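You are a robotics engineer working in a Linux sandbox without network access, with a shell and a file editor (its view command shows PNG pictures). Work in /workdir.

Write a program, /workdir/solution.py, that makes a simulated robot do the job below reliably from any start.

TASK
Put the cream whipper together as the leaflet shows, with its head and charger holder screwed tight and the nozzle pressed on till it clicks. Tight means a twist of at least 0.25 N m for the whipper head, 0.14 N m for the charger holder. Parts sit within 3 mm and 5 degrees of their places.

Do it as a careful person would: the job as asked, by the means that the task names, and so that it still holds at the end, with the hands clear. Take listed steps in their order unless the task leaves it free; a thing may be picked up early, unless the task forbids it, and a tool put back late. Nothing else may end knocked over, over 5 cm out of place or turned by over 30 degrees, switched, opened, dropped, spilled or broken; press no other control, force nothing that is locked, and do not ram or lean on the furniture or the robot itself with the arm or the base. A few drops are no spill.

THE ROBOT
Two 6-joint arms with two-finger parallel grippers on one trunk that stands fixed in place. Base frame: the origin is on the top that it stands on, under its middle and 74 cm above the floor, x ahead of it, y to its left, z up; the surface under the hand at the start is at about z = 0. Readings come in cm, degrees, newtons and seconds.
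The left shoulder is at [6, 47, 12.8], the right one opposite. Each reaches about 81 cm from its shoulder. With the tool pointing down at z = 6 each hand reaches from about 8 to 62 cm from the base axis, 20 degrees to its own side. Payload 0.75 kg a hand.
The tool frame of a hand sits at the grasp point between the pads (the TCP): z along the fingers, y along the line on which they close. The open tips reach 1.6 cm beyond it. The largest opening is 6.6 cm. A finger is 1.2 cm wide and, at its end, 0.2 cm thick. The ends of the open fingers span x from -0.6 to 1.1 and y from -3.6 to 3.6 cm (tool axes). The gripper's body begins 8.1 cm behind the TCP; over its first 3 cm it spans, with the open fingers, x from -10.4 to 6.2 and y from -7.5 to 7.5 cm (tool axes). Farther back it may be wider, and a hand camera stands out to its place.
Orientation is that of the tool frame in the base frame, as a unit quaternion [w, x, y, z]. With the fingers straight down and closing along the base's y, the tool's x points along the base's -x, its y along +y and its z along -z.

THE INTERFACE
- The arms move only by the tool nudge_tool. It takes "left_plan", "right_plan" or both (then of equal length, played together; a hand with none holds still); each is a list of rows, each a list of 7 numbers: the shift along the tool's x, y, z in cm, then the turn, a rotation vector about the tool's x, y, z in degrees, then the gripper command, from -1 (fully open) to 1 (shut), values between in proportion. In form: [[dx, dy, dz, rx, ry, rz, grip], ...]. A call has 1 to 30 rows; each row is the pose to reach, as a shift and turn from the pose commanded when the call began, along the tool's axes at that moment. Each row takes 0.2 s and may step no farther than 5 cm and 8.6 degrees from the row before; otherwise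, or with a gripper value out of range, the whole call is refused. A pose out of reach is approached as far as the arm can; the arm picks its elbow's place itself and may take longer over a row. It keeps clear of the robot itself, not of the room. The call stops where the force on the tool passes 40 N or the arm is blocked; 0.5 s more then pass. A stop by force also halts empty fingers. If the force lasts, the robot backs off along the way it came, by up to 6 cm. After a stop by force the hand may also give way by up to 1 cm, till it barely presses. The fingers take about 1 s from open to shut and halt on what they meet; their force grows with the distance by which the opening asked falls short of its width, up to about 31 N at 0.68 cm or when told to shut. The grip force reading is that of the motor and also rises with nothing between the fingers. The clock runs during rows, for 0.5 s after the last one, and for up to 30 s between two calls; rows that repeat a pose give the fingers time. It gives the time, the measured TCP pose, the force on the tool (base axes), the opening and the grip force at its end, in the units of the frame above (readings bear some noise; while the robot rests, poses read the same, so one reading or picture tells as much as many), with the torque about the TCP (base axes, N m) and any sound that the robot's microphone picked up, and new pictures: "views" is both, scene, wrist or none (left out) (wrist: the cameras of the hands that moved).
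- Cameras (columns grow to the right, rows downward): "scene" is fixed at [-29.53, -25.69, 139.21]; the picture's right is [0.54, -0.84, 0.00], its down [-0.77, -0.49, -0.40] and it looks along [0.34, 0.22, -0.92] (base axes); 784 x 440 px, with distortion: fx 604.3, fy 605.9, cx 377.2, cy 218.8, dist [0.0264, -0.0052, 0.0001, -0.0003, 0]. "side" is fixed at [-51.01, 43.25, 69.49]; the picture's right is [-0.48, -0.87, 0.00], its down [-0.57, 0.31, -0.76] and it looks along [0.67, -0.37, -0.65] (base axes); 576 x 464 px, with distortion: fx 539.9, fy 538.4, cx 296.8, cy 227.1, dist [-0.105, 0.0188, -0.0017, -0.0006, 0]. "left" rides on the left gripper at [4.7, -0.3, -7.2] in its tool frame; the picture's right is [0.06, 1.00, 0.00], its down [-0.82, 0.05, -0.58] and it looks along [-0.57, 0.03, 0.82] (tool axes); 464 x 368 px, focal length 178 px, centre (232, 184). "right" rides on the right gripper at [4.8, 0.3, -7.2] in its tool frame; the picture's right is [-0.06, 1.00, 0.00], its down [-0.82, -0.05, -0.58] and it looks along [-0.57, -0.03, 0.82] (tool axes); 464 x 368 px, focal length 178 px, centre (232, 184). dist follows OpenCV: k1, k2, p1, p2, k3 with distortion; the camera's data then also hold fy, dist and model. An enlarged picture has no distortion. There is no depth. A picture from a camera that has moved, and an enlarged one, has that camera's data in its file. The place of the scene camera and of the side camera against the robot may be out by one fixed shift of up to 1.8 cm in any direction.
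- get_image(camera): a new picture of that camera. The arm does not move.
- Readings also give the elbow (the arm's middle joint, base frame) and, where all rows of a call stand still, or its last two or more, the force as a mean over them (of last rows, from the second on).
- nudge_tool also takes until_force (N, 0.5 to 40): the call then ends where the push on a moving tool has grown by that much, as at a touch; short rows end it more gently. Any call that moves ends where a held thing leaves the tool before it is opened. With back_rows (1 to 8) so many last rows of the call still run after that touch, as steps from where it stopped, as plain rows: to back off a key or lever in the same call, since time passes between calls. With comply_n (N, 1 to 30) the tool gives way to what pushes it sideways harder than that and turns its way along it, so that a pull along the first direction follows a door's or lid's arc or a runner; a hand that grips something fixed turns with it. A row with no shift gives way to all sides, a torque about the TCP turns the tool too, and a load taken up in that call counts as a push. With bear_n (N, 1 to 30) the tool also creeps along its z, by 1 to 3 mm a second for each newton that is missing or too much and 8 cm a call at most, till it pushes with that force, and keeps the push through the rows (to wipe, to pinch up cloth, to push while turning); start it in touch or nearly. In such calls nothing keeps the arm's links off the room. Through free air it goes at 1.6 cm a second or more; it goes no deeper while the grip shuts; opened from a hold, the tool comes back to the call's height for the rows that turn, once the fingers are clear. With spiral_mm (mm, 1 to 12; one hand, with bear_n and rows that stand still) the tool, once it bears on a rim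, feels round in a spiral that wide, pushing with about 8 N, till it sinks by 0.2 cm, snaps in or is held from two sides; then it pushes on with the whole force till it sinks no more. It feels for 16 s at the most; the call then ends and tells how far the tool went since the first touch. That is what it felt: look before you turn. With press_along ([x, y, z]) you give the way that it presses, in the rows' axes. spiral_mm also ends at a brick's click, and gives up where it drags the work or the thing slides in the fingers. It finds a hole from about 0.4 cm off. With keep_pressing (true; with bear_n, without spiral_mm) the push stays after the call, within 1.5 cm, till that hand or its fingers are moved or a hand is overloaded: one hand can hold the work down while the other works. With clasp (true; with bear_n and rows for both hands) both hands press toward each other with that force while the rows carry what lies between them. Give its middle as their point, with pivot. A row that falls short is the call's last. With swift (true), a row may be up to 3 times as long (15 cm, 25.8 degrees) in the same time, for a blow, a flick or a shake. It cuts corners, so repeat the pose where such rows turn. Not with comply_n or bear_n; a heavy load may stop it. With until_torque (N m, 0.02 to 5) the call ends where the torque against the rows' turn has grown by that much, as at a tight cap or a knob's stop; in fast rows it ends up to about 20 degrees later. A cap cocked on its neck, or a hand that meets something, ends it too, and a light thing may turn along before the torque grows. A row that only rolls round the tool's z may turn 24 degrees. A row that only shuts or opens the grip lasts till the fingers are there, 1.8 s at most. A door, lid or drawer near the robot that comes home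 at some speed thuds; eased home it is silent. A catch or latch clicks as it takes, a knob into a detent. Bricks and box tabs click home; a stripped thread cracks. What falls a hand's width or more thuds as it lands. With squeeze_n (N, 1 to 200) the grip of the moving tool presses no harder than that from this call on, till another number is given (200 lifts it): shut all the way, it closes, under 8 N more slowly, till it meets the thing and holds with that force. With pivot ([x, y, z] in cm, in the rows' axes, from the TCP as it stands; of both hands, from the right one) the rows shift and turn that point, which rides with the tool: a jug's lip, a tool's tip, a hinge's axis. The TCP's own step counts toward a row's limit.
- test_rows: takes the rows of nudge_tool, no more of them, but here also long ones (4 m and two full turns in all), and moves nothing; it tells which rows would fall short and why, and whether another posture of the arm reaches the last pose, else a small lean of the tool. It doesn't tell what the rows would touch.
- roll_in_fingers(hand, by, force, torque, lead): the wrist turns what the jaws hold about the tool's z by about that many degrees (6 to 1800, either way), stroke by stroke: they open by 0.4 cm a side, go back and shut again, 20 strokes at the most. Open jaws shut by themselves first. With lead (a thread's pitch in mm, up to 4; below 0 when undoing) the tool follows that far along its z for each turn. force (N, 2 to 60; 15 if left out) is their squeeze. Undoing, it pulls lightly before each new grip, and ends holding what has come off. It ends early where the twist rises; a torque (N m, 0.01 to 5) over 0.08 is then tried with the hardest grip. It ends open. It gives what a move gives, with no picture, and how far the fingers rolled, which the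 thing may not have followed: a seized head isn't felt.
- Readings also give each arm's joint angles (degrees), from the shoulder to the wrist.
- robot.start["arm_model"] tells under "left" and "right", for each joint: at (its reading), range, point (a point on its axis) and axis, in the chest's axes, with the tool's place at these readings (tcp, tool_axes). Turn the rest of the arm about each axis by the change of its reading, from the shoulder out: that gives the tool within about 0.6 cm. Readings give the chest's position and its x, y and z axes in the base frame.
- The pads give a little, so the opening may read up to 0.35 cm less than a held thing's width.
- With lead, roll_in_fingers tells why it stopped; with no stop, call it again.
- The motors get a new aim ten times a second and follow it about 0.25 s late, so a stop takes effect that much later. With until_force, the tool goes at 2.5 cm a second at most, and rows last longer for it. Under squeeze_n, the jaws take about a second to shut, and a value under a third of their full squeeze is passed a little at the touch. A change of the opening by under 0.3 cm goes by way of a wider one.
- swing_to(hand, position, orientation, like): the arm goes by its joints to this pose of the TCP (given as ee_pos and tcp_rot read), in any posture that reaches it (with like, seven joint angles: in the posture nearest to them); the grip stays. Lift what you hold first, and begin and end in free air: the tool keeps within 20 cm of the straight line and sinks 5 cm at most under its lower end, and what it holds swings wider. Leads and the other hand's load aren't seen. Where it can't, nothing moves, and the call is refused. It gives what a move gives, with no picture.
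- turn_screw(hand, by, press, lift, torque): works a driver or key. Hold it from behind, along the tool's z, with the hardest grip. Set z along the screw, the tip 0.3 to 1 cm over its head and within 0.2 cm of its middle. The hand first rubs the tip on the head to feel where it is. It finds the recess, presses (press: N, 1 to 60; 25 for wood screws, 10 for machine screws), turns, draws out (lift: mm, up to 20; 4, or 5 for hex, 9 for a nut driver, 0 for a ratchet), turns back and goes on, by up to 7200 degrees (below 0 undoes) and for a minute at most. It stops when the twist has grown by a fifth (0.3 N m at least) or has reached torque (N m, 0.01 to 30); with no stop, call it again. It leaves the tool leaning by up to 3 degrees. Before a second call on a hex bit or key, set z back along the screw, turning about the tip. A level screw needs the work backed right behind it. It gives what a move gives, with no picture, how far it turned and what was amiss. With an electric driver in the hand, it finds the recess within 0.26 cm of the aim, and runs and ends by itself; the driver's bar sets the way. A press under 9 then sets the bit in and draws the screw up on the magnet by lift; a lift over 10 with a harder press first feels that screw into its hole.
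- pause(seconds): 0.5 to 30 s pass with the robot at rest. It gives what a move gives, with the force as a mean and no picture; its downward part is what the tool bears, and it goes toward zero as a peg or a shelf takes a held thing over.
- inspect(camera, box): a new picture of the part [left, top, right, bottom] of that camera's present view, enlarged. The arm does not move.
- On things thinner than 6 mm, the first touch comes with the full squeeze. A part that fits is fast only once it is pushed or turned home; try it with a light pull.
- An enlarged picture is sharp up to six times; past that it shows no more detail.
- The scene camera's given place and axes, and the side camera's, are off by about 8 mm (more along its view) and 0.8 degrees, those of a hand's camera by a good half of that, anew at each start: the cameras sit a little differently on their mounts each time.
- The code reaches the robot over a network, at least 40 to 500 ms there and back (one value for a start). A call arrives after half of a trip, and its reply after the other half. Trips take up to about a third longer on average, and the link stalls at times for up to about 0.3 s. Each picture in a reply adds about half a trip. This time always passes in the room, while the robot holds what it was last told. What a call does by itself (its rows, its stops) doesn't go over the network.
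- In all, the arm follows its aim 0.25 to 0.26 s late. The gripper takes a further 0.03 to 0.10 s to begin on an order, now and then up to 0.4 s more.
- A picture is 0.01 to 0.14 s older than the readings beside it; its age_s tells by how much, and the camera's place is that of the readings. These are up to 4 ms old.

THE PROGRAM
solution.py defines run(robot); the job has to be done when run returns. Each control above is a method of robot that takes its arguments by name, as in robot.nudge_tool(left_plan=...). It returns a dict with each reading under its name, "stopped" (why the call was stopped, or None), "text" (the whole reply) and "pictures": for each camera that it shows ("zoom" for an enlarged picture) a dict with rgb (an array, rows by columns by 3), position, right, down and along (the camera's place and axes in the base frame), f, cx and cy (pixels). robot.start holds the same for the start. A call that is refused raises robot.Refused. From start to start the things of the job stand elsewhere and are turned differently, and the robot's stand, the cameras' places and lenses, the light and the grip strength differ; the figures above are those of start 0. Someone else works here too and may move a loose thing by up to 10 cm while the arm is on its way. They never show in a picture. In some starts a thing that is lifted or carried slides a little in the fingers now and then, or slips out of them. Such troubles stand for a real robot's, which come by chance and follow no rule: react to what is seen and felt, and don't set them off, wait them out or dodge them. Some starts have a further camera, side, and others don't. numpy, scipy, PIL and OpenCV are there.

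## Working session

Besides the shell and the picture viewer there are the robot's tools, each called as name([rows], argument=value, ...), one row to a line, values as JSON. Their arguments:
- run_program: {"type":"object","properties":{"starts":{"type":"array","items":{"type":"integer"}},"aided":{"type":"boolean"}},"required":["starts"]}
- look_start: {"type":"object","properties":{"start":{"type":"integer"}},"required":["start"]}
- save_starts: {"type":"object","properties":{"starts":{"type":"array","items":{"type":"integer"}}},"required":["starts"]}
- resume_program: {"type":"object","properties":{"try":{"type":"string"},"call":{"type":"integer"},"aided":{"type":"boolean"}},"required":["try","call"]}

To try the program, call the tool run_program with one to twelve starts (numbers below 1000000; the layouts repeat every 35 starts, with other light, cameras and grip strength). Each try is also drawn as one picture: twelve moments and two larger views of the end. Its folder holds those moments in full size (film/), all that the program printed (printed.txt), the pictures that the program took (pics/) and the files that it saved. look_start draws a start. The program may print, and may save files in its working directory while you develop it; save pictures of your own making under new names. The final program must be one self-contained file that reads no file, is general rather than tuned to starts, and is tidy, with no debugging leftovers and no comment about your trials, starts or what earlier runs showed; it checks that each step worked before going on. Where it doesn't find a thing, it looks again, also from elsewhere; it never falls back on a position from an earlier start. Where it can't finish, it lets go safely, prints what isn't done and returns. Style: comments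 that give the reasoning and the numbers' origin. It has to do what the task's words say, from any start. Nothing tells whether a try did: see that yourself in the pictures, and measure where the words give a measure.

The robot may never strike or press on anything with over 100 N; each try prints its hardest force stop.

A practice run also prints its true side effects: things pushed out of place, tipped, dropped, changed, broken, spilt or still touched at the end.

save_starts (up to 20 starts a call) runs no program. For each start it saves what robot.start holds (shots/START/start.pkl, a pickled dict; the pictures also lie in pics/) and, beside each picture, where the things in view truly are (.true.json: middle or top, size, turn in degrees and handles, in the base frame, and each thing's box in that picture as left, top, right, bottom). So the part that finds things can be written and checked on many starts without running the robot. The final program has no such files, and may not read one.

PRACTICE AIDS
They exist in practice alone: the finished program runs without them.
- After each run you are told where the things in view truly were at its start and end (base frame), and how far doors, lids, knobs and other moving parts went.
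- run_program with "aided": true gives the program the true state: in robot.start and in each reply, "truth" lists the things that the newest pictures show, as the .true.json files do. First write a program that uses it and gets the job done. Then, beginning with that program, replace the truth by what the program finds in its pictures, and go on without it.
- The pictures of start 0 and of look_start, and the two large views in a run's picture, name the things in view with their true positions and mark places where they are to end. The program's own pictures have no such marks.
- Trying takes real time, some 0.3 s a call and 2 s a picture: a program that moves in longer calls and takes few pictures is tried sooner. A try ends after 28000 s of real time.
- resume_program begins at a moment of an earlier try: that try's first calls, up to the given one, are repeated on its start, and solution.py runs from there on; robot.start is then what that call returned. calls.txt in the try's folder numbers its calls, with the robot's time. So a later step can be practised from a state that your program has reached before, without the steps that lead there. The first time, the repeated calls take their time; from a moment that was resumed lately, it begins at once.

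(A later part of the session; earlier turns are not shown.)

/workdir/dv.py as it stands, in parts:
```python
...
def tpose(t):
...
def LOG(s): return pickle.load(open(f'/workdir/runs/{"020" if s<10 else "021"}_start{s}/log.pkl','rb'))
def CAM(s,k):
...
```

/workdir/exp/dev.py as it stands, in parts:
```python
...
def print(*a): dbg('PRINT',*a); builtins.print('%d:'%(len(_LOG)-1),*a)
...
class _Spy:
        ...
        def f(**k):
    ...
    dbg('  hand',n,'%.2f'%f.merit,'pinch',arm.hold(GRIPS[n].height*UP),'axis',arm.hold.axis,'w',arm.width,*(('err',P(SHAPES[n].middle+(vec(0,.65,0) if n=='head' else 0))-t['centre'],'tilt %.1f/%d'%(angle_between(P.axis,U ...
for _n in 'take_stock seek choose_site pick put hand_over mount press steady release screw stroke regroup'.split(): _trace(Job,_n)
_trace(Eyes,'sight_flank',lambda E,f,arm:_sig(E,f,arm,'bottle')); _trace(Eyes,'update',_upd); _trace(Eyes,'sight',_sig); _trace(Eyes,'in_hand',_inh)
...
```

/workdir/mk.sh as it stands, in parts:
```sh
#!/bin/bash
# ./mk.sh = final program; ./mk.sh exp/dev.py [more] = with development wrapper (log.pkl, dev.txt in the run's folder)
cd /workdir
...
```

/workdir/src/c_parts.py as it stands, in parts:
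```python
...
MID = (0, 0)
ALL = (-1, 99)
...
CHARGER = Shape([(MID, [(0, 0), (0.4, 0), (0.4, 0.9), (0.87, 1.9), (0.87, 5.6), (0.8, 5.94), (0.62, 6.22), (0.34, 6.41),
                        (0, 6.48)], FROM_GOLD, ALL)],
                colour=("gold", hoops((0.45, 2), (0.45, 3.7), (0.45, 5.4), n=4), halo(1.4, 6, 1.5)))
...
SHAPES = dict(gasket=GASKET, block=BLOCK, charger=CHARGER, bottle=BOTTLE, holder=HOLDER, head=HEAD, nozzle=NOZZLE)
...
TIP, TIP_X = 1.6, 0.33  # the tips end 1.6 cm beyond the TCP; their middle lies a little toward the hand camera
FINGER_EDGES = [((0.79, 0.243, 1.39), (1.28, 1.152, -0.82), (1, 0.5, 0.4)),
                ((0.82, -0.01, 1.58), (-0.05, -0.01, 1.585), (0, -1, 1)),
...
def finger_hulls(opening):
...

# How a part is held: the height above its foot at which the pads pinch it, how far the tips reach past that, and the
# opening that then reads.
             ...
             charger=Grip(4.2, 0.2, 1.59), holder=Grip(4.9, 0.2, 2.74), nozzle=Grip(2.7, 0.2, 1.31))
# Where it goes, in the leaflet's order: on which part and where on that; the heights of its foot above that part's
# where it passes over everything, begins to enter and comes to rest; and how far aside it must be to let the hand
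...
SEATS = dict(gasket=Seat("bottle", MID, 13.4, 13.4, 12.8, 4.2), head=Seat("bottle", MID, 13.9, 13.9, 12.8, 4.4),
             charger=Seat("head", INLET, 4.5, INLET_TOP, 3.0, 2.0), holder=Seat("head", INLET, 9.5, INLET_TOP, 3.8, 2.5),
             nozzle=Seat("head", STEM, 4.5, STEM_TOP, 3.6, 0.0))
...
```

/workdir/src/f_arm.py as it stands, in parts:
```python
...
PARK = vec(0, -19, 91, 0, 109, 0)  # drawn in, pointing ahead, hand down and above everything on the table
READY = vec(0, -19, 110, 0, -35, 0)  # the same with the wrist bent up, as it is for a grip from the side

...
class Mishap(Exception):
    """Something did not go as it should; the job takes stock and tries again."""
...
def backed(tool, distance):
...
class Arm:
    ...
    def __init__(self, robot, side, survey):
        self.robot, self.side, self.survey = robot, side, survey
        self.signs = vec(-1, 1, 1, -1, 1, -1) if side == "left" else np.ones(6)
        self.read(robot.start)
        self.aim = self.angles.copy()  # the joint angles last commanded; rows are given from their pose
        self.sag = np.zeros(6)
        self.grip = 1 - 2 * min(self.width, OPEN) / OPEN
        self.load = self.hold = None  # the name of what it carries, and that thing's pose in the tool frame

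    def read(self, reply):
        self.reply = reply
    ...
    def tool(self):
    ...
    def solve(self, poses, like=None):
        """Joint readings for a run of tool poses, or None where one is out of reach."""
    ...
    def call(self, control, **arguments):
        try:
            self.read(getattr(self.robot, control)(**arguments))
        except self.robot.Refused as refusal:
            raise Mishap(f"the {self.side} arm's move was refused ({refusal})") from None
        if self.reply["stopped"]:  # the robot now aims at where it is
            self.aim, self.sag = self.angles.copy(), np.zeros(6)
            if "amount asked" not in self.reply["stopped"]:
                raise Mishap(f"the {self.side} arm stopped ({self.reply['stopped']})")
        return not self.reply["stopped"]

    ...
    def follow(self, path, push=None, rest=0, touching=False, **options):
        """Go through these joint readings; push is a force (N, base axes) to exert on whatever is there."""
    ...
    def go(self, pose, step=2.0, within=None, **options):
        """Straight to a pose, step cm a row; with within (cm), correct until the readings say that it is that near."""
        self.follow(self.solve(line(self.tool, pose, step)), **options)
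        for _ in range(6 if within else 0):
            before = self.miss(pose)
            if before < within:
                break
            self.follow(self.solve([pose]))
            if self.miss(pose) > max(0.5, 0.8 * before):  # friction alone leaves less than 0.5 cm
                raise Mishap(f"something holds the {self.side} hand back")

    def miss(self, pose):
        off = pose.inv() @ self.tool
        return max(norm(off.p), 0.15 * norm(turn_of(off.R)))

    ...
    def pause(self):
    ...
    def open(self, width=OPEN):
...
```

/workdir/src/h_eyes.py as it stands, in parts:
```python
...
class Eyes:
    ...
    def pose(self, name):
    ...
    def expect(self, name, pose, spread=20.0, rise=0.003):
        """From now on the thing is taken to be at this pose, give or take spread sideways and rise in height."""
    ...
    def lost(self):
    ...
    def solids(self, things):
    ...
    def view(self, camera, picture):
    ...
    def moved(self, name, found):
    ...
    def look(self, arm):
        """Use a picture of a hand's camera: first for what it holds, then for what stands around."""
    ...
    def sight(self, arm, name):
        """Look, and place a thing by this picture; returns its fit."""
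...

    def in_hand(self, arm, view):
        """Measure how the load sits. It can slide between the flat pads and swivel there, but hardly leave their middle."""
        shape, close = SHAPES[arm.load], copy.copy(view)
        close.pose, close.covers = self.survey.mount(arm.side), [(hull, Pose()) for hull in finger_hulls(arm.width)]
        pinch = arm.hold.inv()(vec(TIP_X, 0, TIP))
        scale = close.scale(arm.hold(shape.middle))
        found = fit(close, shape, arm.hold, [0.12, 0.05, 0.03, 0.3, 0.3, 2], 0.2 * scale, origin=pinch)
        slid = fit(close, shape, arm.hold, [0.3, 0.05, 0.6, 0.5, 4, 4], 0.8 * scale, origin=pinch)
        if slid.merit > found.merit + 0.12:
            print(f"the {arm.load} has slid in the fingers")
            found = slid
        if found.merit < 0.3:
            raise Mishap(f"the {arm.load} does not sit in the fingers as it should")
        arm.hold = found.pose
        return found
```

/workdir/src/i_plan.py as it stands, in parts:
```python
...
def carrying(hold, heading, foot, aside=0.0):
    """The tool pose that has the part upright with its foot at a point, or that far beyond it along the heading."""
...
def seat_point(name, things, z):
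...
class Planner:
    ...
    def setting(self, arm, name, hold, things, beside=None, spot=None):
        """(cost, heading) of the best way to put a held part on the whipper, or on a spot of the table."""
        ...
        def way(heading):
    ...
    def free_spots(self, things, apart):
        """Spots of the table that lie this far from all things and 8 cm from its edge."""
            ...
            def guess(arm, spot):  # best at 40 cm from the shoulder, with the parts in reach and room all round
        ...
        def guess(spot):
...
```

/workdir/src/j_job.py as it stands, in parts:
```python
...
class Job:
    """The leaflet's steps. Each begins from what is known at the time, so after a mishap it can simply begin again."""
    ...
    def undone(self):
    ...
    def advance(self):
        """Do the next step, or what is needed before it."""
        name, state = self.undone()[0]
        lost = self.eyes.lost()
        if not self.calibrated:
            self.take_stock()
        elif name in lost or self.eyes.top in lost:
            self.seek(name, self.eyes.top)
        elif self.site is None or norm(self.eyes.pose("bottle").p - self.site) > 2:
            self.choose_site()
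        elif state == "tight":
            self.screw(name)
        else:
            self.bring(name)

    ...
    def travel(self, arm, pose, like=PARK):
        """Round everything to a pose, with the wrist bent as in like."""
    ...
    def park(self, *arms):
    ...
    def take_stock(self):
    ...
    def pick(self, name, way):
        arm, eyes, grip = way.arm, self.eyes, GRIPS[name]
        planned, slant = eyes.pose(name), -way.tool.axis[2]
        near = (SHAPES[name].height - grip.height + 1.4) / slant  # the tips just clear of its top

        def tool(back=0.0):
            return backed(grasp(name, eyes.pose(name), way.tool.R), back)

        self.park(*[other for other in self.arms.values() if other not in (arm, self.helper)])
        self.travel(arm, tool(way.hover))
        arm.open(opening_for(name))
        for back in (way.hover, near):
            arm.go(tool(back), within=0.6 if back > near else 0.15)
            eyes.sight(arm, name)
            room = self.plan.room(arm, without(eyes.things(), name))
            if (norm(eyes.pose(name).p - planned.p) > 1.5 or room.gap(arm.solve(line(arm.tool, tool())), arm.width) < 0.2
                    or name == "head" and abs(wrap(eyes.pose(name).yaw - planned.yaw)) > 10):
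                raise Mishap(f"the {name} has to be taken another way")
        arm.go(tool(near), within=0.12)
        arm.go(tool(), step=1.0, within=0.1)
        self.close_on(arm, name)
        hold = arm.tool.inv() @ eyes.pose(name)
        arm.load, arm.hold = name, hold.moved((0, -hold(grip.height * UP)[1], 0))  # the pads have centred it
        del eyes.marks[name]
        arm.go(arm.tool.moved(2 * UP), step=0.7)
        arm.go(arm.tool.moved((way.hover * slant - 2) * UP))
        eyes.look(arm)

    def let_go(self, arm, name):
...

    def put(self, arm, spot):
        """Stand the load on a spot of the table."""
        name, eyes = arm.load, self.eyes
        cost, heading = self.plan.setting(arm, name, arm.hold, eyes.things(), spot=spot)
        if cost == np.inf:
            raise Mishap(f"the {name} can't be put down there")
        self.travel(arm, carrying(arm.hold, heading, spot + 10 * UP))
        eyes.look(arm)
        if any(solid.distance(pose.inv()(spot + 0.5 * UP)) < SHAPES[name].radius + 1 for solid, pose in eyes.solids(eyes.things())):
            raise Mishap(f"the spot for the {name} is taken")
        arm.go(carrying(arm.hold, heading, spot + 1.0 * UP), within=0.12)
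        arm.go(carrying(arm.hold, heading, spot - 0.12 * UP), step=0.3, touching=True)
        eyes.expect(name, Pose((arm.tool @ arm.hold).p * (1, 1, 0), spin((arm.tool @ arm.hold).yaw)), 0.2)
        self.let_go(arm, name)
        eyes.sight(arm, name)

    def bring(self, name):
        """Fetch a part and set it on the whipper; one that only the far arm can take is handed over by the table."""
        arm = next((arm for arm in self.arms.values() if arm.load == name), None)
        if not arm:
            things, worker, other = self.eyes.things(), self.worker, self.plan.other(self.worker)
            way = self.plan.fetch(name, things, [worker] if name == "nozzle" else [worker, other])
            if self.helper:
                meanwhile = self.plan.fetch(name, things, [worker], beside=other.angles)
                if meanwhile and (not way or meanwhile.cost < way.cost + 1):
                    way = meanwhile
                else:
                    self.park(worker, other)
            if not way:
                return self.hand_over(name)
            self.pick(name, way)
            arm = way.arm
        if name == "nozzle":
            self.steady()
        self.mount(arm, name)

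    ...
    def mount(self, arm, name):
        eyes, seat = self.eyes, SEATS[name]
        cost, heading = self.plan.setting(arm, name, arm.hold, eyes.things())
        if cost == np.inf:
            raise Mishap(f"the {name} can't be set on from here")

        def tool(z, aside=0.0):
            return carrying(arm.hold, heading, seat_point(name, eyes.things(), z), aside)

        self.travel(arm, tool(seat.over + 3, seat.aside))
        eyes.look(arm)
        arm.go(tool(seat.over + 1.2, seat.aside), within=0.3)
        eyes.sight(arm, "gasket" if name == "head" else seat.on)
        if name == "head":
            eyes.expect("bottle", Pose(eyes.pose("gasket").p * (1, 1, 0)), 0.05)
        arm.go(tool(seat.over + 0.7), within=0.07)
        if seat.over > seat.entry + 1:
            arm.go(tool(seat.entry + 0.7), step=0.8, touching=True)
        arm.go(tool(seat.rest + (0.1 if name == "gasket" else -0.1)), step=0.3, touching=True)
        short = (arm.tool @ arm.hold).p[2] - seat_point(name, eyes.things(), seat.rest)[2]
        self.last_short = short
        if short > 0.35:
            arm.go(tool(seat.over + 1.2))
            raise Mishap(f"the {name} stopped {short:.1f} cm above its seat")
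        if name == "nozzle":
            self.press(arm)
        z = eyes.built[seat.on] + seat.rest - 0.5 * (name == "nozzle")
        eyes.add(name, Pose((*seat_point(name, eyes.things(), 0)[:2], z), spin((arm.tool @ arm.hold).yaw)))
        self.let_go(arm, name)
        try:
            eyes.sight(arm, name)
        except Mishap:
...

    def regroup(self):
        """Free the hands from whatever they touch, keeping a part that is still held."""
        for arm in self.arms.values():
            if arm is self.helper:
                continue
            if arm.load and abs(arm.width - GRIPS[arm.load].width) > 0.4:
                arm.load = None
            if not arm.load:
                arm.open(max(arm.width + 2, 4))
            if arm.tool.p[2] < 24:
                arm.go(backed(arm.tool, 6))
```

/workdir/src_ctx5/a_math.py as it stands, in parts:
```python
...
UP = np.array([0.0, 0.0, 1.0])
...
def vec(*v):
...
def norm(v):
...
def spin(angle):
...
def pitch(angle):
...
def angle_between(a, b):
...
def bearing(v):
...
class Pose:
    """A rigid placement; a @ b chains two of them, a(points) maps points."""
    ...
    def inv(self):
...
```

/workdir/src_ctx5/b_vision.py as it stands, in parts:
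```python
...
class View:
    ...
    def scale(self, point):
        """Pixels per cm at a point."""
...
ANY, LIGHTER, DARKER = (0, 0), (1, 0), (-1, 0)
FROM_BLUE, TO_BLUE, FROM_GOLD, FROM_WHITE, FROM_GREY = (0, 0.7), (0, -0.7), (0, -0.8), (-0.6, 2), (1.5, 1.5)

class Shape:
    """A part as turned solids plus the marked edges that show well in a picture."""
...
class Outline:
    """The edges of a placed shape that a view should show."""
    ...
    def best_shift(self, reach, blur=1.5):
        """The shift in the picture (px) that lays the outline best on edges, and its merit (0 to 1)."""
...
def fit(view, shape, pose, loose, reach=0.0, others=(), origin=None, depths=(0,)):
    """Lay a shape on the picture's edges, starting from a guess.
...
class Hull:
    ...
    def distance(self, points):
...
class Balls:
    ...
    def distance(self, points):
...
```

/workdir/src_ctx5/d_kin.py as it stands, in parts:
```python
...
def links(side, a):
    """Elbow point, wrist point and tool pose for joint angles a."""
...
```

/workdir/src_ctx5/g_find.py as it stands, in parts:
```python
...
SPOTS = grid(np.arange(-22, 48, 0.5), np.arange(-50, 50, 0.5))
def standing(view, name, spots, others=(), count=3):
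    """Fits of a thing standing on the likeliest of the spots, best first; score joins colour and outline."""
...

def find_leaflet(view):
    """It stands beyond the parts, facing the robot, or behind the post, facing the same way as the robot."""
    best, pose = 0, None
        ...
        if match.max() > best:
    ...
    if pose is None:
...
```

```bash
cd /workdir; cat t21.py; cat > t33.py <<'EOF'
from dv import *
prof=CHARGER.solids[0][1]; col=CHARGER.colour
V=[]
for s in range(20):
    L=LOG(s); T={t['name']:t for e in L for t in e[1].get('truth',[])}
    for k in ('scene','side'):
        if k in L[0][1]['pictures']:
            try: V.append((s,k,CAM(s,k)[0],tpose(T['gas charger']).p))
            except Exception as e: pass
for cue in [(0,-0.8),(0.7,-0.4),(0.5,-0.6),(1,0)]:
    SHAPES['charger']=Shape([(MID,prof,cue,ALL)],colour=col); good=[];bad=[];err=[]
    for s,k,v,p in V:
        F=standing(v,'charger',SPOTS)
        g=[f for f in F if norm((f.pose.p-p)[:2])<1.5]; b=[f.score for f in F if f not in g]
        good.append(g[0].score if g else 0); bad.append(max(b,default=0))
        if g: err.append(norm((g[0].pose.p-p)[:2]))
    print(cue,'good',np.sort(good)[:14],'med %.2f'%np.median(good),'bad',np.sort(bad)[-6:],'err %.2f'%np.median(err))
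EOF
python3 t33.py
```

```text
from dv import *
import sys
KEY={'gasket':'whipper gasket','block':'charger block','charger':'gas charger','bottle':'whipper bottle','holder':'charger holder','head':'whipper head','cup':'espresso cup','nozzle':'whipper nozzle'}
POLE=Hull(np.r_[hoops((2.2,0))+(-1,0,10),hoops((2.2,0))+(-15.5,0,54)]); BASE=Hull(hoops((4.8,0),(4.8,4),(3.8,10),n=12))
G={n:[] for n in KEY}; B={n:[] for n in KEY}; kind=sys.argv[1]; ims=[]
for s in range(20):
  v0,T=CAM(s,'scene'); lf=find_leaflet(v0); L=LOG(s); tol=1.6
  if kind in('scene','side'): V=[CAM(s,kind)[0]]
  elif kind=='tile':
    V=[View(e[1]['pictures']['zoom']) for e in L if e[0]=='tile'][::2]
    for z in V: z.pose=v0.pose@(v0.given.inv()@z.given)
  else:
    V=[]; tol=6
    for e in L:
        if e[0] in SHOULDER:
            v=View(e[1]['pictures'][e[0]]); v.covers=[(Hull(on_finger(FINGER_HULL,6.6,q)),links(e[0],e[2])[2]) for q in(1,-1)]; V.append(v)
  for v in V:
    v.covers+=[(HULLS['leaflet'],lf.pose),(POLE,Pose()),(BASE,Pose())]
    for n,key in KEY.items():
        t=T.get(key)
        if t is None: continue
        sp=SPOTS
        if kind!='hand':
          for m,k2 in KEY.items():
            if m!=n and k2 in T and m not in('cup','nozzle'): sp=sp[np.linalg.norm(sp-tpose(T[k2]).p,axis=1)>SHAPES[m].radius+SHAPES[n].radius-.5]
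        F=standing(v,n,sp); p=tpose(t)
        good=[f for f in F if norm(f.pose.p-p.p)<tol]; bad=[f for f in F if norm(f.pose.p-p.p)>=tol]
        o=Outline(v,SHAPES[n],p)
        if len(o)/o.total>.9 and v.inside(v.pixels(p(SHAPES[n].middle)),35): G[n].append((good[0].score,good[0].match,good[0].merit) if good else (0,0,0))
        if bad: B[n].append((bad[0].score,bad[0].match,bad[0].merit))
        if bad and bad[0].score>(.25 if n in('holder','block') else .15): ims.append(crop(draw(v,[(SHAPES[n],bad[0].pose)],2),v,bad[0].pose(SHAPES[n].middle),7)); ims[-1]=cv2.resize(ims[-1],(160,160)); cv2.putText(ims[-1],f'{s}{n} {bad[0].score:.2f}',(2,12),0,.45,(0,255,255))
for n in KEY:
    g=np.array(sorted(G[n])).reshape(-1,3); b=np.array(sorted(B[n])[::-1]).reshape(-1,3)
    print(kind,n,len(g),'true',g[:5,0],'med',np.median(g,0) if len(g) else '','false',b[:3].tolist() and b[:3].round(2).tolist())
if ims: mont(ims[:48],f'v/m_{kind}.png',12,160)
(0, -0.8) good [0.   0.   0.29 0.31 0.36 0.36 0.36 0.37 0.38 0.38 0.38 0.39 0.41 0.44] med 0.46 bad [0.   0.   0.   0.   0.15 0.18] err 0.14
(0.7, -0.4) good [0.   0.   0.36 0.47 0.48 0.5  0.54 0.54 0.55 0.56 0.56 0.56 0.56 0.58] med 0.61 bad [0 0 0 0 0 0] err 0.09
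(0.5, -0.6) good [0.   0.   0.37 0.45 0.47 0.49 0.52 0.52 0.54 0.55 0.55 0.56 0.56 0.57] med 0.60 bad [0 0 0 0 0 0] err 0.11
(1, 0) good [0.   0.   0.36 0.47 0.48 0.48 0.5  0.52 0.53 0.54 0.55 0.55 0.55 0.57] med 0.61 bad [0 0 0 0 0 0] err 0.06
```

```bash
cd /workdir; cat src/a_math.py src/d_kin.py > solution.py; cat >> solution.py <<'EOF'

def run(robot):
    def go(side,a,like=True):
        signs = vec(-1, 1, 1, -1, 1, -1) if side == "left" else np.ones(6)
        pose=links(side,a)[2]; x,y,z,w=Rotation.from_matrix(pose.R).as_quat().tolist()
        k=dict(like=np.insert(a*signs,2,0).tolist()) if like else {}
        try:
            r=robot.swing_to(hand=side,position=pose.p.tolist(),orientation=[w,x,y,z],**k); print(side,a,like,'->',r[side+'_joint angles'],r['time'],r['stopped']); return True
        except robot.Refused as e: print(side,a,like,'refused',e)
    P=vec(0,-19,91,0,109,0)
    for side in ('left',):
        for a in [(0,-19,110,0,-35,0),(0,-19,91,0,-35,0),(0,-19,130,0,-35,0),(0,0,130,0,-35,0),(0,-19,110,0,-15,0)]:
            for like in (True,False):
                if go(side,vec(*a),like): go(side,P)
        for w in (60,25,-25,-50,25,109): go(side,vec(0,-19,110,0,w,0))
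EOF
```

```text
(no output)
```

run_program(starts=[6], aided=true)

```text
start 6: the program ran to its end; ended at 42 s after 20 calls; force stops 0; side effects: none; picture: runs/025_start6/film.png
truly, at the start (base frame, cm): whipper bottle middle [14.6, -20.1, 6.7], turned -94.0 degrees; whipper gasket middle [23.6, -13.4, 0.6], turned 18.0 degrees; gas charger middle [9.3, 6.2, 3.3], turned -153.0 degrees; whipper head middle [-2.4, -19.5, 2.2], turned 170.0 degrees; charger holder middle [4.7, -10.9, 3.6], turned -18.0 degrees; whipper nozzle middle [24.1, -1.0, 2.2], turned -99.0 degrees; espresso cup middle [51.0, 21.0, 2.8], turned -90.0 degrees
truly, at the end (base frame, cm): whipper bottle middle [14.6, -20.1, 6.7], turned -94.0 degrees; whipper gasket middle [23.6, -13.4, 0.6], turned 18.0 degrees; gas charger middle [9.3, 6.2, 3.3], turned -153.0 degrees; whipper head middle [-2.4, -19.5, 2.2], turned 170.0 degrees; charger holder middle [4.7, -10.9, 3.6], turned -18.0 degrees; whipper nozzle middle [24.1, -1.0, 2.2], turned -99.0 degrees; espresso cup middle [51.0, 21.0, 2.8], turned -90.0 degrees; charger block middle [19.0, 10.0, 1.6], turned -84.0 degrees
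left [  0. -19. 110.   0. -35.   0.] True refused it found no way there; nothing moved
left [  0. -19. 110.   0. -35.   0.] False refused it found no way there; nothing moved
left [  0. -19.  91.   0. -35.   0.] True -> [0.2, -18.9, 0.0, 91.5, 0.2, -34.3, -0.1] 3.9 None
left [  0. -19.  91.   0. 109.   0.] True -> [0.0, -18.1, 0.0, 91.5, -0.1, 108.8, -0.1] 7.5 None
left [  0. -19.  91.   0. -35.   0.] False -> [-1.7, -18.2, 0.0, 91.4, 175.3, 34.9, -175.2] 11.7 None
left [  0. -19.  91.   0. 109.   0.] True -> [-0.1, -18.2, 0.0, 91.3, 0.1, 108.6, -0.1] 16.1 None
left [  0. -19. 130.   0. -35.   0.] True refused it found no way there; nothing moved
left [  0. -19. 130.   0. -35.   0.] False refused it found no way there; nothing moved
left [  0.   0. 130.   0. -35.   0.] True -> [0.0, 0.3, 0.0, 129.9, 0.3, -34.3, -0.2] 19.9 None
left [  0. -19.  91.   0. 109.   0.] True -> [0.1, -18.1, 0.0, 91.7, 0.0, 108.8, 0.0] 23.5 None
left [  0.   0. 130.   0. -35.   0.] False -> [0.0, 0.4, 0.0, 129.9, -0.4, -34.7, 0.2] 27.2 None
left [  0. -19.  91.   0. 109.   0.] True -> [0.0, -18.1, 0.0, 91.8, 0.0, 108.8, 0.1] 30.8 None
left [  0. -19. 110.   0. -15.   0.] True refused it found no way there; nothing moved
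left [  0. -19. 110.   0. -15.   0.] False refused it found no way there; nothing moved
left [  0. -19. 110.   0.  60.   0.] True -> [0.0, -18.3, 0.0, 109.9, -0.3, 60.5, 0.3] 32.9 None
left [  0. -19. 110.   0.  25.   0.] True -> [0.1, -18.3, 0.0, 110.2, -0.1, 25.7, 0.2] 34.4 None
left [  0. -19. 110.   0. -25.   0.] True -> [0.0, -18.3, 0.0, 110.2, 0.3, -24.4, -0.5] 36.2 None
left [  0. -19. 110.   0. -50.   0.] True -> [0.1, -18.3, 0.0, 110.3, 0.4, -49.5, -0.4] 37.5 None
left [  0. -19. 110.   0.  25.   0.] True -> [0.0, -18.3, 0.0, 110.3, 0.3, 24.8, -0.3] 39.8 None
left [  0. -19. 110.   0. 109.   0.] True -> [0.0, -18.3, 0.0, 110.3, 0.0, 108.5, 0.1] 42.2 None
```

```bash
cd /workdir; python3 - <<'EOF'
def sub(path, old, new, cnt=1):
    s=open(path).read()
    assert s.count(old)>=1, (path, old[:60])
    open(path,'w').write(s.replace(old,new,cnt))
def between(path,a,b,new):
    s=open(path).read(); i=s.index(a); j=s.index(b,i) if b else len(s); open(path,'w').write(s[:i]+new+s[j:])
sub('src/b_vision.py','FROM_BLUE, TO_BLUE, FROM_GOLD, FROM_WHITE, FROM_GREY = (0, 0.7), (0, -0.7), (0, -0.8), (-0.6, 2), (1.5, 1.5)','FROM_BLUE, TO_BLUE, FROM_WHITE, FROM_GREY = (0, 0.7), (0, -0.7), (-0.6, 2), (1.5, 1.5)')
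f='src/c_parts.py'
sub(f,'FROM_GOLD','LIGHTER')
between(f,'# How a part is held','# Where it goes','''# How a part is held: the height above its foot at which the pads pinch it, how far the tips reach past that, the
# opening that then reads, and the greatest height at which it is still safe after a slide.
Grip = namedtuple("Grip", "height depth width limit")
GRIPS = dict(bottle=Grip(12.3, 0.2, 4.6, 13.0), gasket=Grip(0.88, 0.43, 4.57, 1.5), head=Grip(1.0, 0.2, 5.73, 2.2),
             charger=Grip(4.2, 0.2, 1.59, 5.5), holder=Grip(4.9, 0.2, 2.74, 6.4), nozzle=Grip(2.7, 0.2, 1.31, 3.2))
''')
sub(f,'''FINGER_EDGES =''','''PAD = vec(TIP_X, 0, TIP - 0.2)  # the fingers toe in, so they pinch just behind their ends
FINGER_EDGES =''')
f='src/f_arm.py'
sub(f,'READY = vec(0, -19, 110, 0, -35, 0)','READY = vec(0, -19, 91, 0, -35, 0)')
between(f,'        for _ in range(6 if within else 0):','    def miss','''        for _ in range(7 if within else 0):
            before = self.miss(pose)
            if before < within:
                return
            self.follow(self.solve([pose]))
            if self.miss(pose) > max(1.2, 0.8 * before):
                break
        if within and self.miss(pose) > max(within, 0.5):  # friction alone leaves less
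            raise Mishap(f"something holds the {self.side} hand back")

''')
sub(f,'''            if "amount asked" not in self.reply["stopped"]:
''','''            if "left the tool" in self.reply["stopped"]:
                self.load = None
            if "amount asked" not in self.reply["stopped"]:
''')
sub(f,'''        self.load = self.hold = None  # the name of what it carries, and that thing's pose in the tool frame
''','''        self.load = self.hold = None  # the name of what it carries, and that thing's pose in the tool frame
        self.firm = True  # whether the load sits well enough to be worked with
''')
f='src/g_find.py'
sub(f,'''def find_leaflet''','''def slid_in_hand(view, shape, hold):
    """The best fit of a held part that may have slid down between the pads and swivelled there (tool frame)."""
    guesses = []
    for slide in np.arange(-0.4, shape.height - hold.inv()(PAD)[2] + 0.4, 0.4):
        for swivel in range(-30, 31, 10):
            pose = Pose(PAD, pitch(swivel)) @ Pose(-PAD) @ hold @ Pose(-slide * UP)
            outline, reach = Outline(view, shape, pose, spacing=5), 0.3 * view.scale(pose(shape.middle))
            guesses.append((outline.best_shift(reach)[1] if len(outline) > 8 else 0, pose, reach))
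    fits = [fit(view, shape, pose, [0.25, 0.05, 0.3, 0.5, 5, 4], reach, origin=pose.inv()(PAD))
            for _, pose, reach in sorted(guesses, key=lambda guess: -guess[0])[:5]]
    return max(fits, key=lambda found: found.merit)


def find_leaflet''')
f='src/h_eyes.py'
between(f,'    def in_hand(self',None,'''    def in_hand(self, arm, view):
        """Measure how the load sits.

        One picture can hardly tell a small slide from a small swivel, so the part counts as gripped unless a clearly
        different pose fits clearly better.
        """
        name, shape, close = arm.load, SHAPES[arm.load], copy.copy(view)
        close.pose, close.covers = self.survey.mount(arm.side), [(hull, Pose()) for hull in finger_hulls(arm.width)]
        if arm.width < 0.5 * GRIPS[name].width:
            raise Mishap(f"the {name} has slipped out of the fingers")
        found = fit(close, shape, arm.hold, [0.12, 0.05, 0.03, 0.3, 0.3, 2], 0.2 * close.scale(arm.hold(shape.middle)),
                    origin=arm.hold.inv()(PAD))
        slid = slid_in_hand(close, shape, arm.hold) if found.merit < 0.6 else found
        shift, swivel = norm(slid.pose.p - found.pose.p), angle_between(slid.pose.axis, found.pose.axis)
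        if slid.merit > max(0.3, found.merit + 0.13) and (shift > 0.45 or swivel > 9):
            print(f"the {name} has slid by {shift:.1f} cm and swivelled by {swivel:.0f} degrees in the fingers")
            found = slid
        arm.hold = found.pose
        if found.merit < 0.22 or arm.hold.inv()(PAD)[2] > GRIPS[name].limit:
            arm.firm = False
        return found
''')
f='src/j_job.py'
sub(f,'''        lost = self.eyes.lost()
        if not self.calibrated:
            self.take_stock()
''','''        lost, carrier = self.eyes.lost(), next((arm for arm in self.arms.values() if arm.load), None)
        if not self.calibrated:
            self.take_stock()
        elif carrier and not (carrier.load == name and carrier.firm):
            self.stow(carrier)
''')
sub(f,'''        arm.load, arm.hold = name, hold.moved((0, -hold(grip.height * UP)[1], 0))  # the pads have centred it
        del eyes.marks[name]
        arm.go(arm.tool.moved(2 * UP), step=0.7)
        arm.go(arm.tool.moved((way.hover * slant - 2) * UP))
        eyes.look(arm)
''','''        arm.load, arm.firm = name, True
        arm.hold = hold.moved((0, -hold(grip.height * UP)[1], 0))  # the pads have centred it
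        del eyes.marks[name]
        arm.go(arm.tool.moved(2 * UP), step=0.7)
        self.check_hold(arm)
        arm.go(arm.tool.moved((way.hover * slant - 2) * UP))

    def check_hold(self, arm):
        self.eyes.look(arm)
        if not arm.firm:
            raise Mishap(f"the {arm.load} does not sit firmly in the fingers")
''')
between(f,'    def put(self','    def bring(self','''    def taken(self, spot, name):
        solids = self.eyes.solids(self.eyes.things())
        return any(solid.distance(pose.inv()(spot + 0.5 * UP)) < SHAPES[name].radius + 0.5 for solid, pose in solids)

    def put(self, arm, spot):
        """Carry the load to a spot of the table and stand it there."""
        cost, heading = self.plan.setting(arm, arm.load, arm.hold, self.eyes.things(), spot=spot)
        if cost == np.inf:
            raise Mishap(f"the {arm.load} can't be put down there")
        self.travel(arm, carrying(arm.hold, heading, spot + 10 * UP))
        self.eyes.look(arm)
        if self.taken(spot, arm.load):
            raise Mishap(f"the spot for the {arm.load} is taken")
        self.set_down(arm, heading, spot)

    def set_down(self, arm, heading, spot):
        name, eyes = arm.load, self.eyes
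        arm.go(carrying(arm.hold, heading, spot + 1.2 * UP), step=1.5)
        for _ in range(3):  # the joints' friction may leave it hanging a little above the table
            arm.go(carrying(arm.hold, heading, spot - 0.15 * UP), step=0.3)
            if (arm.tool @ arm.hold).p[2] < 0.08:
                break
        eyes.expect(name, Pose((arm.tool @ arm.hold).p * (1, 1, 0), spin((arm.tool @ arm.hold).yaw)), 0.2)
        self.let_go(arm, name)
        eyes.sight(arm, name)

    def stow(self, arm):
        """Stand the load on the table: straight below if it is still low, else on the nearest free spot."""
        foot, things = (arm.tool @ arm.hold).p, self.eyes.things()
        if foot[2] < 4 and not self.taken(foot * (1, 1, 0), arm.load):
            return self.set_down(arm, bearing(arm.tool.R[:, 1]) - 90, foot * (1, 1, 0))
        for spot in sorted(self.plan.free_spots(things, 6), key=lambda spot: norm(spot - foot))[:40:2]:
            if self.plan.setting(arm, arm.load, arm.hold, things, spot=spot)[0] < 2:
                return self.put(arm, spot)
        raise Mishap(f"there is no spot for the {arm.load}")

''')
sub(f,'''        self.travel(arm, tool(seat.over + 3, seat.aside))
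        eyes.look(arm)
''','''        self.travel(arm, tool(seat.over + 3, seat.aside))
        self.check_hold(arm)
''')
sub(f,'''        if short > 0.35:
            arm.go(tool(seat.over + 1.2))
''','''        if short > (0.8 if name == "gasket" else 0.4):  # the tips that hold the gasket meet the rim before it does
''')
between(f,'    def regroup(self',None,'''    def regroup(self):
        """Free the hands from whatever they touch, keeping a part that is still held."""
        for arm in self.arms.values():
            if arm is self.helper:
                continue
            if arm.load and arm.pause().width < GRIPS[arm.load].width - 0.6:
                arm.load = None
            if not arm.load:
                arm.open(max(arm.width + 2, 4))
                if arm.tool.p[2] < 24:
                    arm.go(backed(arm.tool, 6))
            elif arm.load in SEATS and SEATS[arm.load].on in self.eyes.marks:
                seat = SEATS[arm.load]
                below = seat_point(arm.load, self.eyes.things(), seat.over + 2) - (arm.tool @ arm.hold).p
                if norm(below[:2]) < 2 and below[2] > 0:
                    arm.go(arm.tool.moved(below[2] * UP), step=1.0)
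''')
open('src/z_run.py','w').write('''

def attempt(action):
    """Whether an action went through."""
    try:
        action()
        return True
    except Mishap as mishap:
        print(mishap)
        return False


def run(robot):
    job, mishaps = Job(robot), 0
    while job.undone() and mishaps < 8:
        if not attempt(job.advance):
            mishaps += 1
            attempt(job.regroup) or attempt(job.regroup)
    for arm in sorted(job.arms.values(), key=lambda arm: arm is job.helper):
        attempt(lambda: job.park(arm))
    print("not done: " + ", ".join(" ".join(step) for step in job.undone()) if job.undone() else "the whipper is together")
''')
sub('exp/dev.py',"pick put hand_over","pick put stow hand_over")
EOF
./mk.sh exp/dev.py
```

```text
(no output)
```

run_program(starts=[6,12,2,5], aided=true)

```text
start 6: the program ran to its end; ended at 602 s after 375 calls; force stops 0; side effects: none; picture: runs/026_start6/film.png
truly, at the start (base frame, cm): whipper bottle middle [14.6, -20.1, 6.7], turned -94.0 degrees; whipper gasket middle [23.6, -13.4, 0.6], turned 18.0 degrees; gas charger middle [9.3, 6.2, 3.3], turned -153.0 degrees; whipper head middle [-2.4, -19.5, 2.2], turned 170.0 degrees; charger holder middle [4.7, -10.9, 3.6], turned -18.0 degrees; whipper nozzle middle [24.1, -1.0, 2.2], turned -99.0 degrees; espresso cup middle [51.0, 21.0, 2.8], turned -90.0 degrees
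truly, at the end (base frame, cm): whipper bottle middle [29.7, -26.1, 6.7], turned -123.0 degrees; whipper gasket middle [29.7, -26.1, 13.4], turned 4.0 degrees; gas charger middle [28.9, -14.4, 0.9], turned 147.0 degrees; whipper head middle [29.1, -25.9, 14.1], turned 72.0 degrees; charger holder middle [4.7, -10.9, 3.6], turned -18.0 degrees; whipper nozzle middle [24.1, -1.0, 2.2], turned -99.0 degrees; leaflet middle [45.6, -13.0, 13.3], turned -87.0 degrees
38: the right arm builds the whipper at [ 30. -26.]
71: the head has moved by 6.8 cm
71: the head has to be taken another way
107: the left arm's move was refused (it found no way there; nothing moved)
274: the charger has slid by 2.6 cm and swivelled by 17 degrees in the fingers
274: the charger does not sit firmly in the fingers
283: the charger has moved by 3.3 cm
297: the fingers closed to 0.0 cm, which is not the charger
314: the fingers closed to 0.0 cm, which is not the charger
331: the fingers closed to 0.0 cm, which is not the charger
353: the fingers closed to 0.0 cm, which is not the charger
370: the fingers closed to 0.0 cm, which is not the charger
374: not done: charger in, holder on, holder tight, nozzle home
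cpu 46 calls 375 time 602

start 12: the program ran to its end; ended at 712 s after 314 calls; force stops 0; side effects: none; picture: runs/026_start12/film.png
truly, at the start (base frame, cm): whipper bottle middle [8.5, 27.0, 6.7], turned -99.0 degrees; whipper gasket middle [-2.8, 11.4, 0.6], turned -103.0 degrees; gas charger middle [17.8, -0.4, 3.3], turned -52.0 degrees; whipper head middle [13.9, 8.2, 2.2], turned -85.0 degrees; charger holder middle [22.1, 8.8, 3.6], turned -100.0 degrees; whipper nozzle middle [1.9, 21.3, 2.2], turned -78.0 degrees
truly, at the end (base frame, cm): whipper bottle middle [21.8, -11.6, 6.7], turned -87.0 degrees; whipper gasket middle [21.9, -11.7, 13.4], turned -112.0 degrees; gas charger middle [16.5, 1.0, 0.9], turned -138.0 degrees; whipper head middle [21.5, -12.2, 14.1], turned 149.0 degrees; charger holder middle [22.1, 8.8, 3.6], turned -100.0 degrees; whipper nozzle middle [1.9, 21.3, 2.2], turned -78.0 degrees
44: the right arm builds the whipper at [ 22. -12.]
261: the charger has slid by 3.7 cm and swivelled by 31 degrees in the fingers
261: the charger does not sit firmly in the fingers
265: a pose is out of the right arm's reach
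266: a pose is out of the right arm's reach
267: a pose is out of the right arm's reach
271: the charger does not show where it should
277: the charger does not show where it should
283: the charger does not show where it should
289: the charger does not show where it should
298: the charger does not show where it should
304: the charger does not show where it should
314: not done: charger in, holder on, holder tight, nozzle home
cpu 52 calls 315 time 712

start 2: the program ran to its end; ended at 782 s after 430 calls; force stops 0; side effects: none; picture: runs/026_start2/film.png
truly, at the start (base frame, cm): whipper bottle middle [22.7, -14.5, 6.7], turned 108.0 degrees; whipper gasket middle [20.0, -5.0, 0.6], turned 110.0 degrees; gas charger middle [13.0, -11.3, 3.3], turned 44.0 degrees; whipper head middle [21.5, 17.7, 2.2], turned -29.0 degrees; charger holder middle [10.5, -6.8, 3.6], turned 100.0 degrees; whipper nozzle middle [4.8, 24.4, 2.2], turned -32.0 degrees
truly, at the end (base frame, cm): whipper bottle middle [13.3, 8.5, 6.7], turned 139.0 degrees; whipper gasket middle [13.2, 8.5, 13.4], turned 50.0 degrees; gas charger middle [14.4, 7.8, 18.1], turned 26.0 degrees; whipper head middle [13.7, 9.0, 14.1], turned -33.0 degrees; charger holder middle [14.4, 7.7, 18.7], turned 43.0 degrees; whipper nozzle middle [11.8, 9.5, 17.1], turned 30.0 degrees
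6: the block has moved by 1.1 cm
42: the left arm builds the whipper at [14.  8.]
430: the whipper is together
cpu 58 calls 431 time 782

start 5: the program ran to its end; ended at 988 s after 472 calls; force stops 0; side effects: none; picture: runs/026_start5/film.png
truly, at the start (base frame, cm): whipper bottle middle [14.9, -1.4, 6.7], turned -131.0 degrees; whipper gasket middle [8.6, 8.8, 0.6], turned -119.0 degrees; gas charger middle [5.9, 22.2, 3.3], turned 142.0 degrees; whipper head middle [-1.6, 14.3, 2.2], turned 136.0 degrees; charger holder middle [5.9, -14.1, 3.6], turned 143.0 degrees; whipper nozzle middle [24.4, -10.8, 2.2], turned -93.0 degrees; leaflet middle [42.8, 1.9, 13.3], turned -99.0 degrees; charger block middle [19.0, 20.0, 1.6], turned -84.0 degrees; espresso cup middle [51.0, 31.0, 2.8], turned -90.0 degrees
truly, at the end (base frame, cm): whipper bottle middle [15.0, -1.8, 6.7], turned -136.0 degrees; whipper gasket middle [15.0, -1.9, 13.4], turned -113.0 degrees; gas charger middle [13.8, -1.2, 18.1], turned 177.0 degrees; whipper head middle [14.7, -2.4, 14.1], turned 152.0 degrees; charger holder middle [13.8, -1.2, 18.7], turned -49.0 degrees; whipper nozzle middle [16.6, -2.7, 17.2], turned 176.0 degrees
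18: the right arm builds the whipper at [15. -1.]
472: the whipper is together
cpu 55 calls 473 time 988
```

```bash
cd /workdir; cat > dt.sh <<'EOF'
#!/bin/bash
# dt.sh run [from [to]] : condensed dev trace
awk -v a=${2:-0} -v b=${3:-99999} '$1+0>=a && $1+0<=b' runs/$1*/dev.txt | grep -v "   view\|  cal " | cut -c1-${W:-175}
EOF
chmod +x dt.sh; ./dt.sh 026_start6 100 300 | grep -v "sight head\|>> stroke"; echo; ./dt.sh 026_start12 170 290 | grep -v "sight head\|>> stroke"
```

```text
105  190   short -0.00
105  190 >> screw head
105  190 >> steady
107  196 PRINT the left arm's move was refused (it found no way there; nothing moved)
107  196 >> regroup
109  198 >> screw head
109  198 >> steady
115  213   sight bottle 0.53 [ 0.36 -0.11] fit-mark [0.48 0.33 0.  ] tilt 0.3 true z [0.0, 13.4]
117  214   sight bottle 0.63 [0.33 0.06] fit-mark [ 0.02 -0.01  0.  ] tilt 0.4 true z [0.0, 13.4]
137  252   stroke 320 0.05 [ 0.   -0.02 -0.05] 5.64 5.64
153  283   stroke 538 0.05 [ 0.    0.02 -0.04] 5.72 5.72
171  323   stroke 857 0.04 [ 0.   -0.01  0.  ] 5.67 5.63
195  362   stroke 1077 0.05 [ 0.    0.01  0.02 -0.08 -0.05  0.02  0.04] 5.72 5.72
234  413   stroke 1108 0.05 [ 0.    0.02 -0.01 -0.01 -0.02 -0.02  0.03  0.04  0.    0.1   0.19  0.38] 5.64 5.64
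239  425 >> release
245  441 >> pick charger right lean 0 cost 0.1
250  454   sight charger 0.91 [-0.   -0.18] fit-mark [-0.05 -0.02 -0.03] tilt 0.3 true z [0.0, 6.5]
258  460   sight charger 0.85 [ 0.04 -0.2 ] fit-mark [-0.01 -0.02  0.06] tilt 0.1 true z [0.0, 6.5]
270  472   hand charger 0.59 pinch [ 0.23 -0.02  1.17] axis [-0.   -0.01 -1.  ] w 1.63 err [ 0.05 -0.15  0.01] tilt 1.2/1
271  474 >> mount right charger
272  481   TRUE charger in right moved [ 0.25  0.16 -0.01] tilt 1
274  483 PRINT the charger has slid by 2.6 cm and swivelled by 17 degrees in the fingers
274  483   hand charger 0.74 pinch [ 0.26 -0.15  3.67] axis [ 0.28  0.03 -0.96] w 1.63 err [ 0.58 -0.02 -2.52] tilt 17.5/1
274  483 PRINT the charger does not sit firmly in the fingers
274  483 >> regroup
276  486 >> stow right
276  486 >> put right [ 28. -16.   0.]
278  492   hand charger 0.68 pinch [ 0.13 -0.    3.67] axis [ 0.29  0.01 -0.96] w 1.63 err [-0.03 -0.37 -2.51] tilt 1.2/17
281  497   TRUE charger at [ 28.9 -14.4   0.9] moved [ 28.47 -14.61  -1.17] tilt 91
283  498 PRINT the charger has moved by 3.3 cm
283  498   sight charger 0.47 [0.84 1.14] TILT91 fit-mark [ 0.03  0.06 -0.41] tilt 0.1 true z [-0.3, 2.1]
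283  498 >> pick charger right lean 0 cost 0.1
288  504   sight charger 0.55 [0.77 0.93] TILT91 fit-mark [ 0.04  0.08 -0.46] tilt 0.2 true z [-0.3, 2.1]
291  507   sight charger 0.42 [0.34 0.33] TILT91 fit-mark [ 0.09  0.06 -0.32] tilt 1.1 true z [-0.3, 2.1]
297  514 PRINT the fingers closed to 0.0 cm, which is not the charger
297  514 >> regroup
300  518 >> pick charger right lean 0 cost 0.1

170  419   stroke 528 0.05 [ 0.    0.04 -0.02] 5.67 5.66
182  446   TRUE head at [ 22.1 -11.   14.6] moved [ 0.6  1.2 -0.4] tilt 0
186  457   stroke 747 0.05 [ 0.   -0.02  0.02] 5.72 5.72
206  507   stroke 1068 0.06 [0.   0.01 0.01 0.03] 5.69 5.68
224  544   TRUE head at [ 21.5 -12.2  14.1] moved [-0.6 -1.2 -0.5] tilt 0
234  558   stroke 1086 0.06 [ 0.   -0.01  0.   -0.04  0.1   0.24  0.28  0.28  0.37] 5.77 5.77
237  562 >> pick charger right lean 0 cost 0.3
241  571   sight charger 0.88 [ 0.37 -0.31] fit-mark [-0.    0.01 -0.05] tilt 0.0 true z [0.0, 6.5]
248  581   sight charger 0.82 [ 0.34 -0.3 ] fit-mark [ 0.01 -0.    0.05] tilt 0.1 true z [0.0, 6.5]
261  600 PRINT the charger has slid by 3.7 cm and swivelled by 31 degrees in the fingers
261  600   hand charger 0.42 pinch [-0.94 -0.11  2.83] axis [ 0.52  0.02 -0.85] w 1.68 err [-0.65  0.71 -0.15] tilt 30.8/0
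261  600 PRINT the charger does not sit firmly in the fingers
261  600 >> regroup
262  602 >> stow right
265  609   TRUE charger at [16.5  1.   0.9] moved [16.73  1.   -2.6 ] tilt 91
265  609 PRINT a pose is out of the right arm's reach
265  609 >> regroup
266  611 PRINT a pose is out of the right arm's reach
266  611 >> regroup
267  613 PRINT a pose is out of the right arm's reach
267  613 >> pick charger right lean 0 cost 0.1
271  620 PRINT the charger does not show where it should
271  620 >> regroup
273  625 >> pick charger right lean 0 cost 0.1
277  631 PRINT the charger does not show where it should
277  631 >> regroup
279  636 >> pick charger right lean 0 cost 0.1
283  641 PRINT the charger does not show where it should
283  641 >> regroup
285  646 >> pick charger right lean 0 cost 0.1
289  652 PRINT the charger does not show where it should
289  652 >> regroup
```

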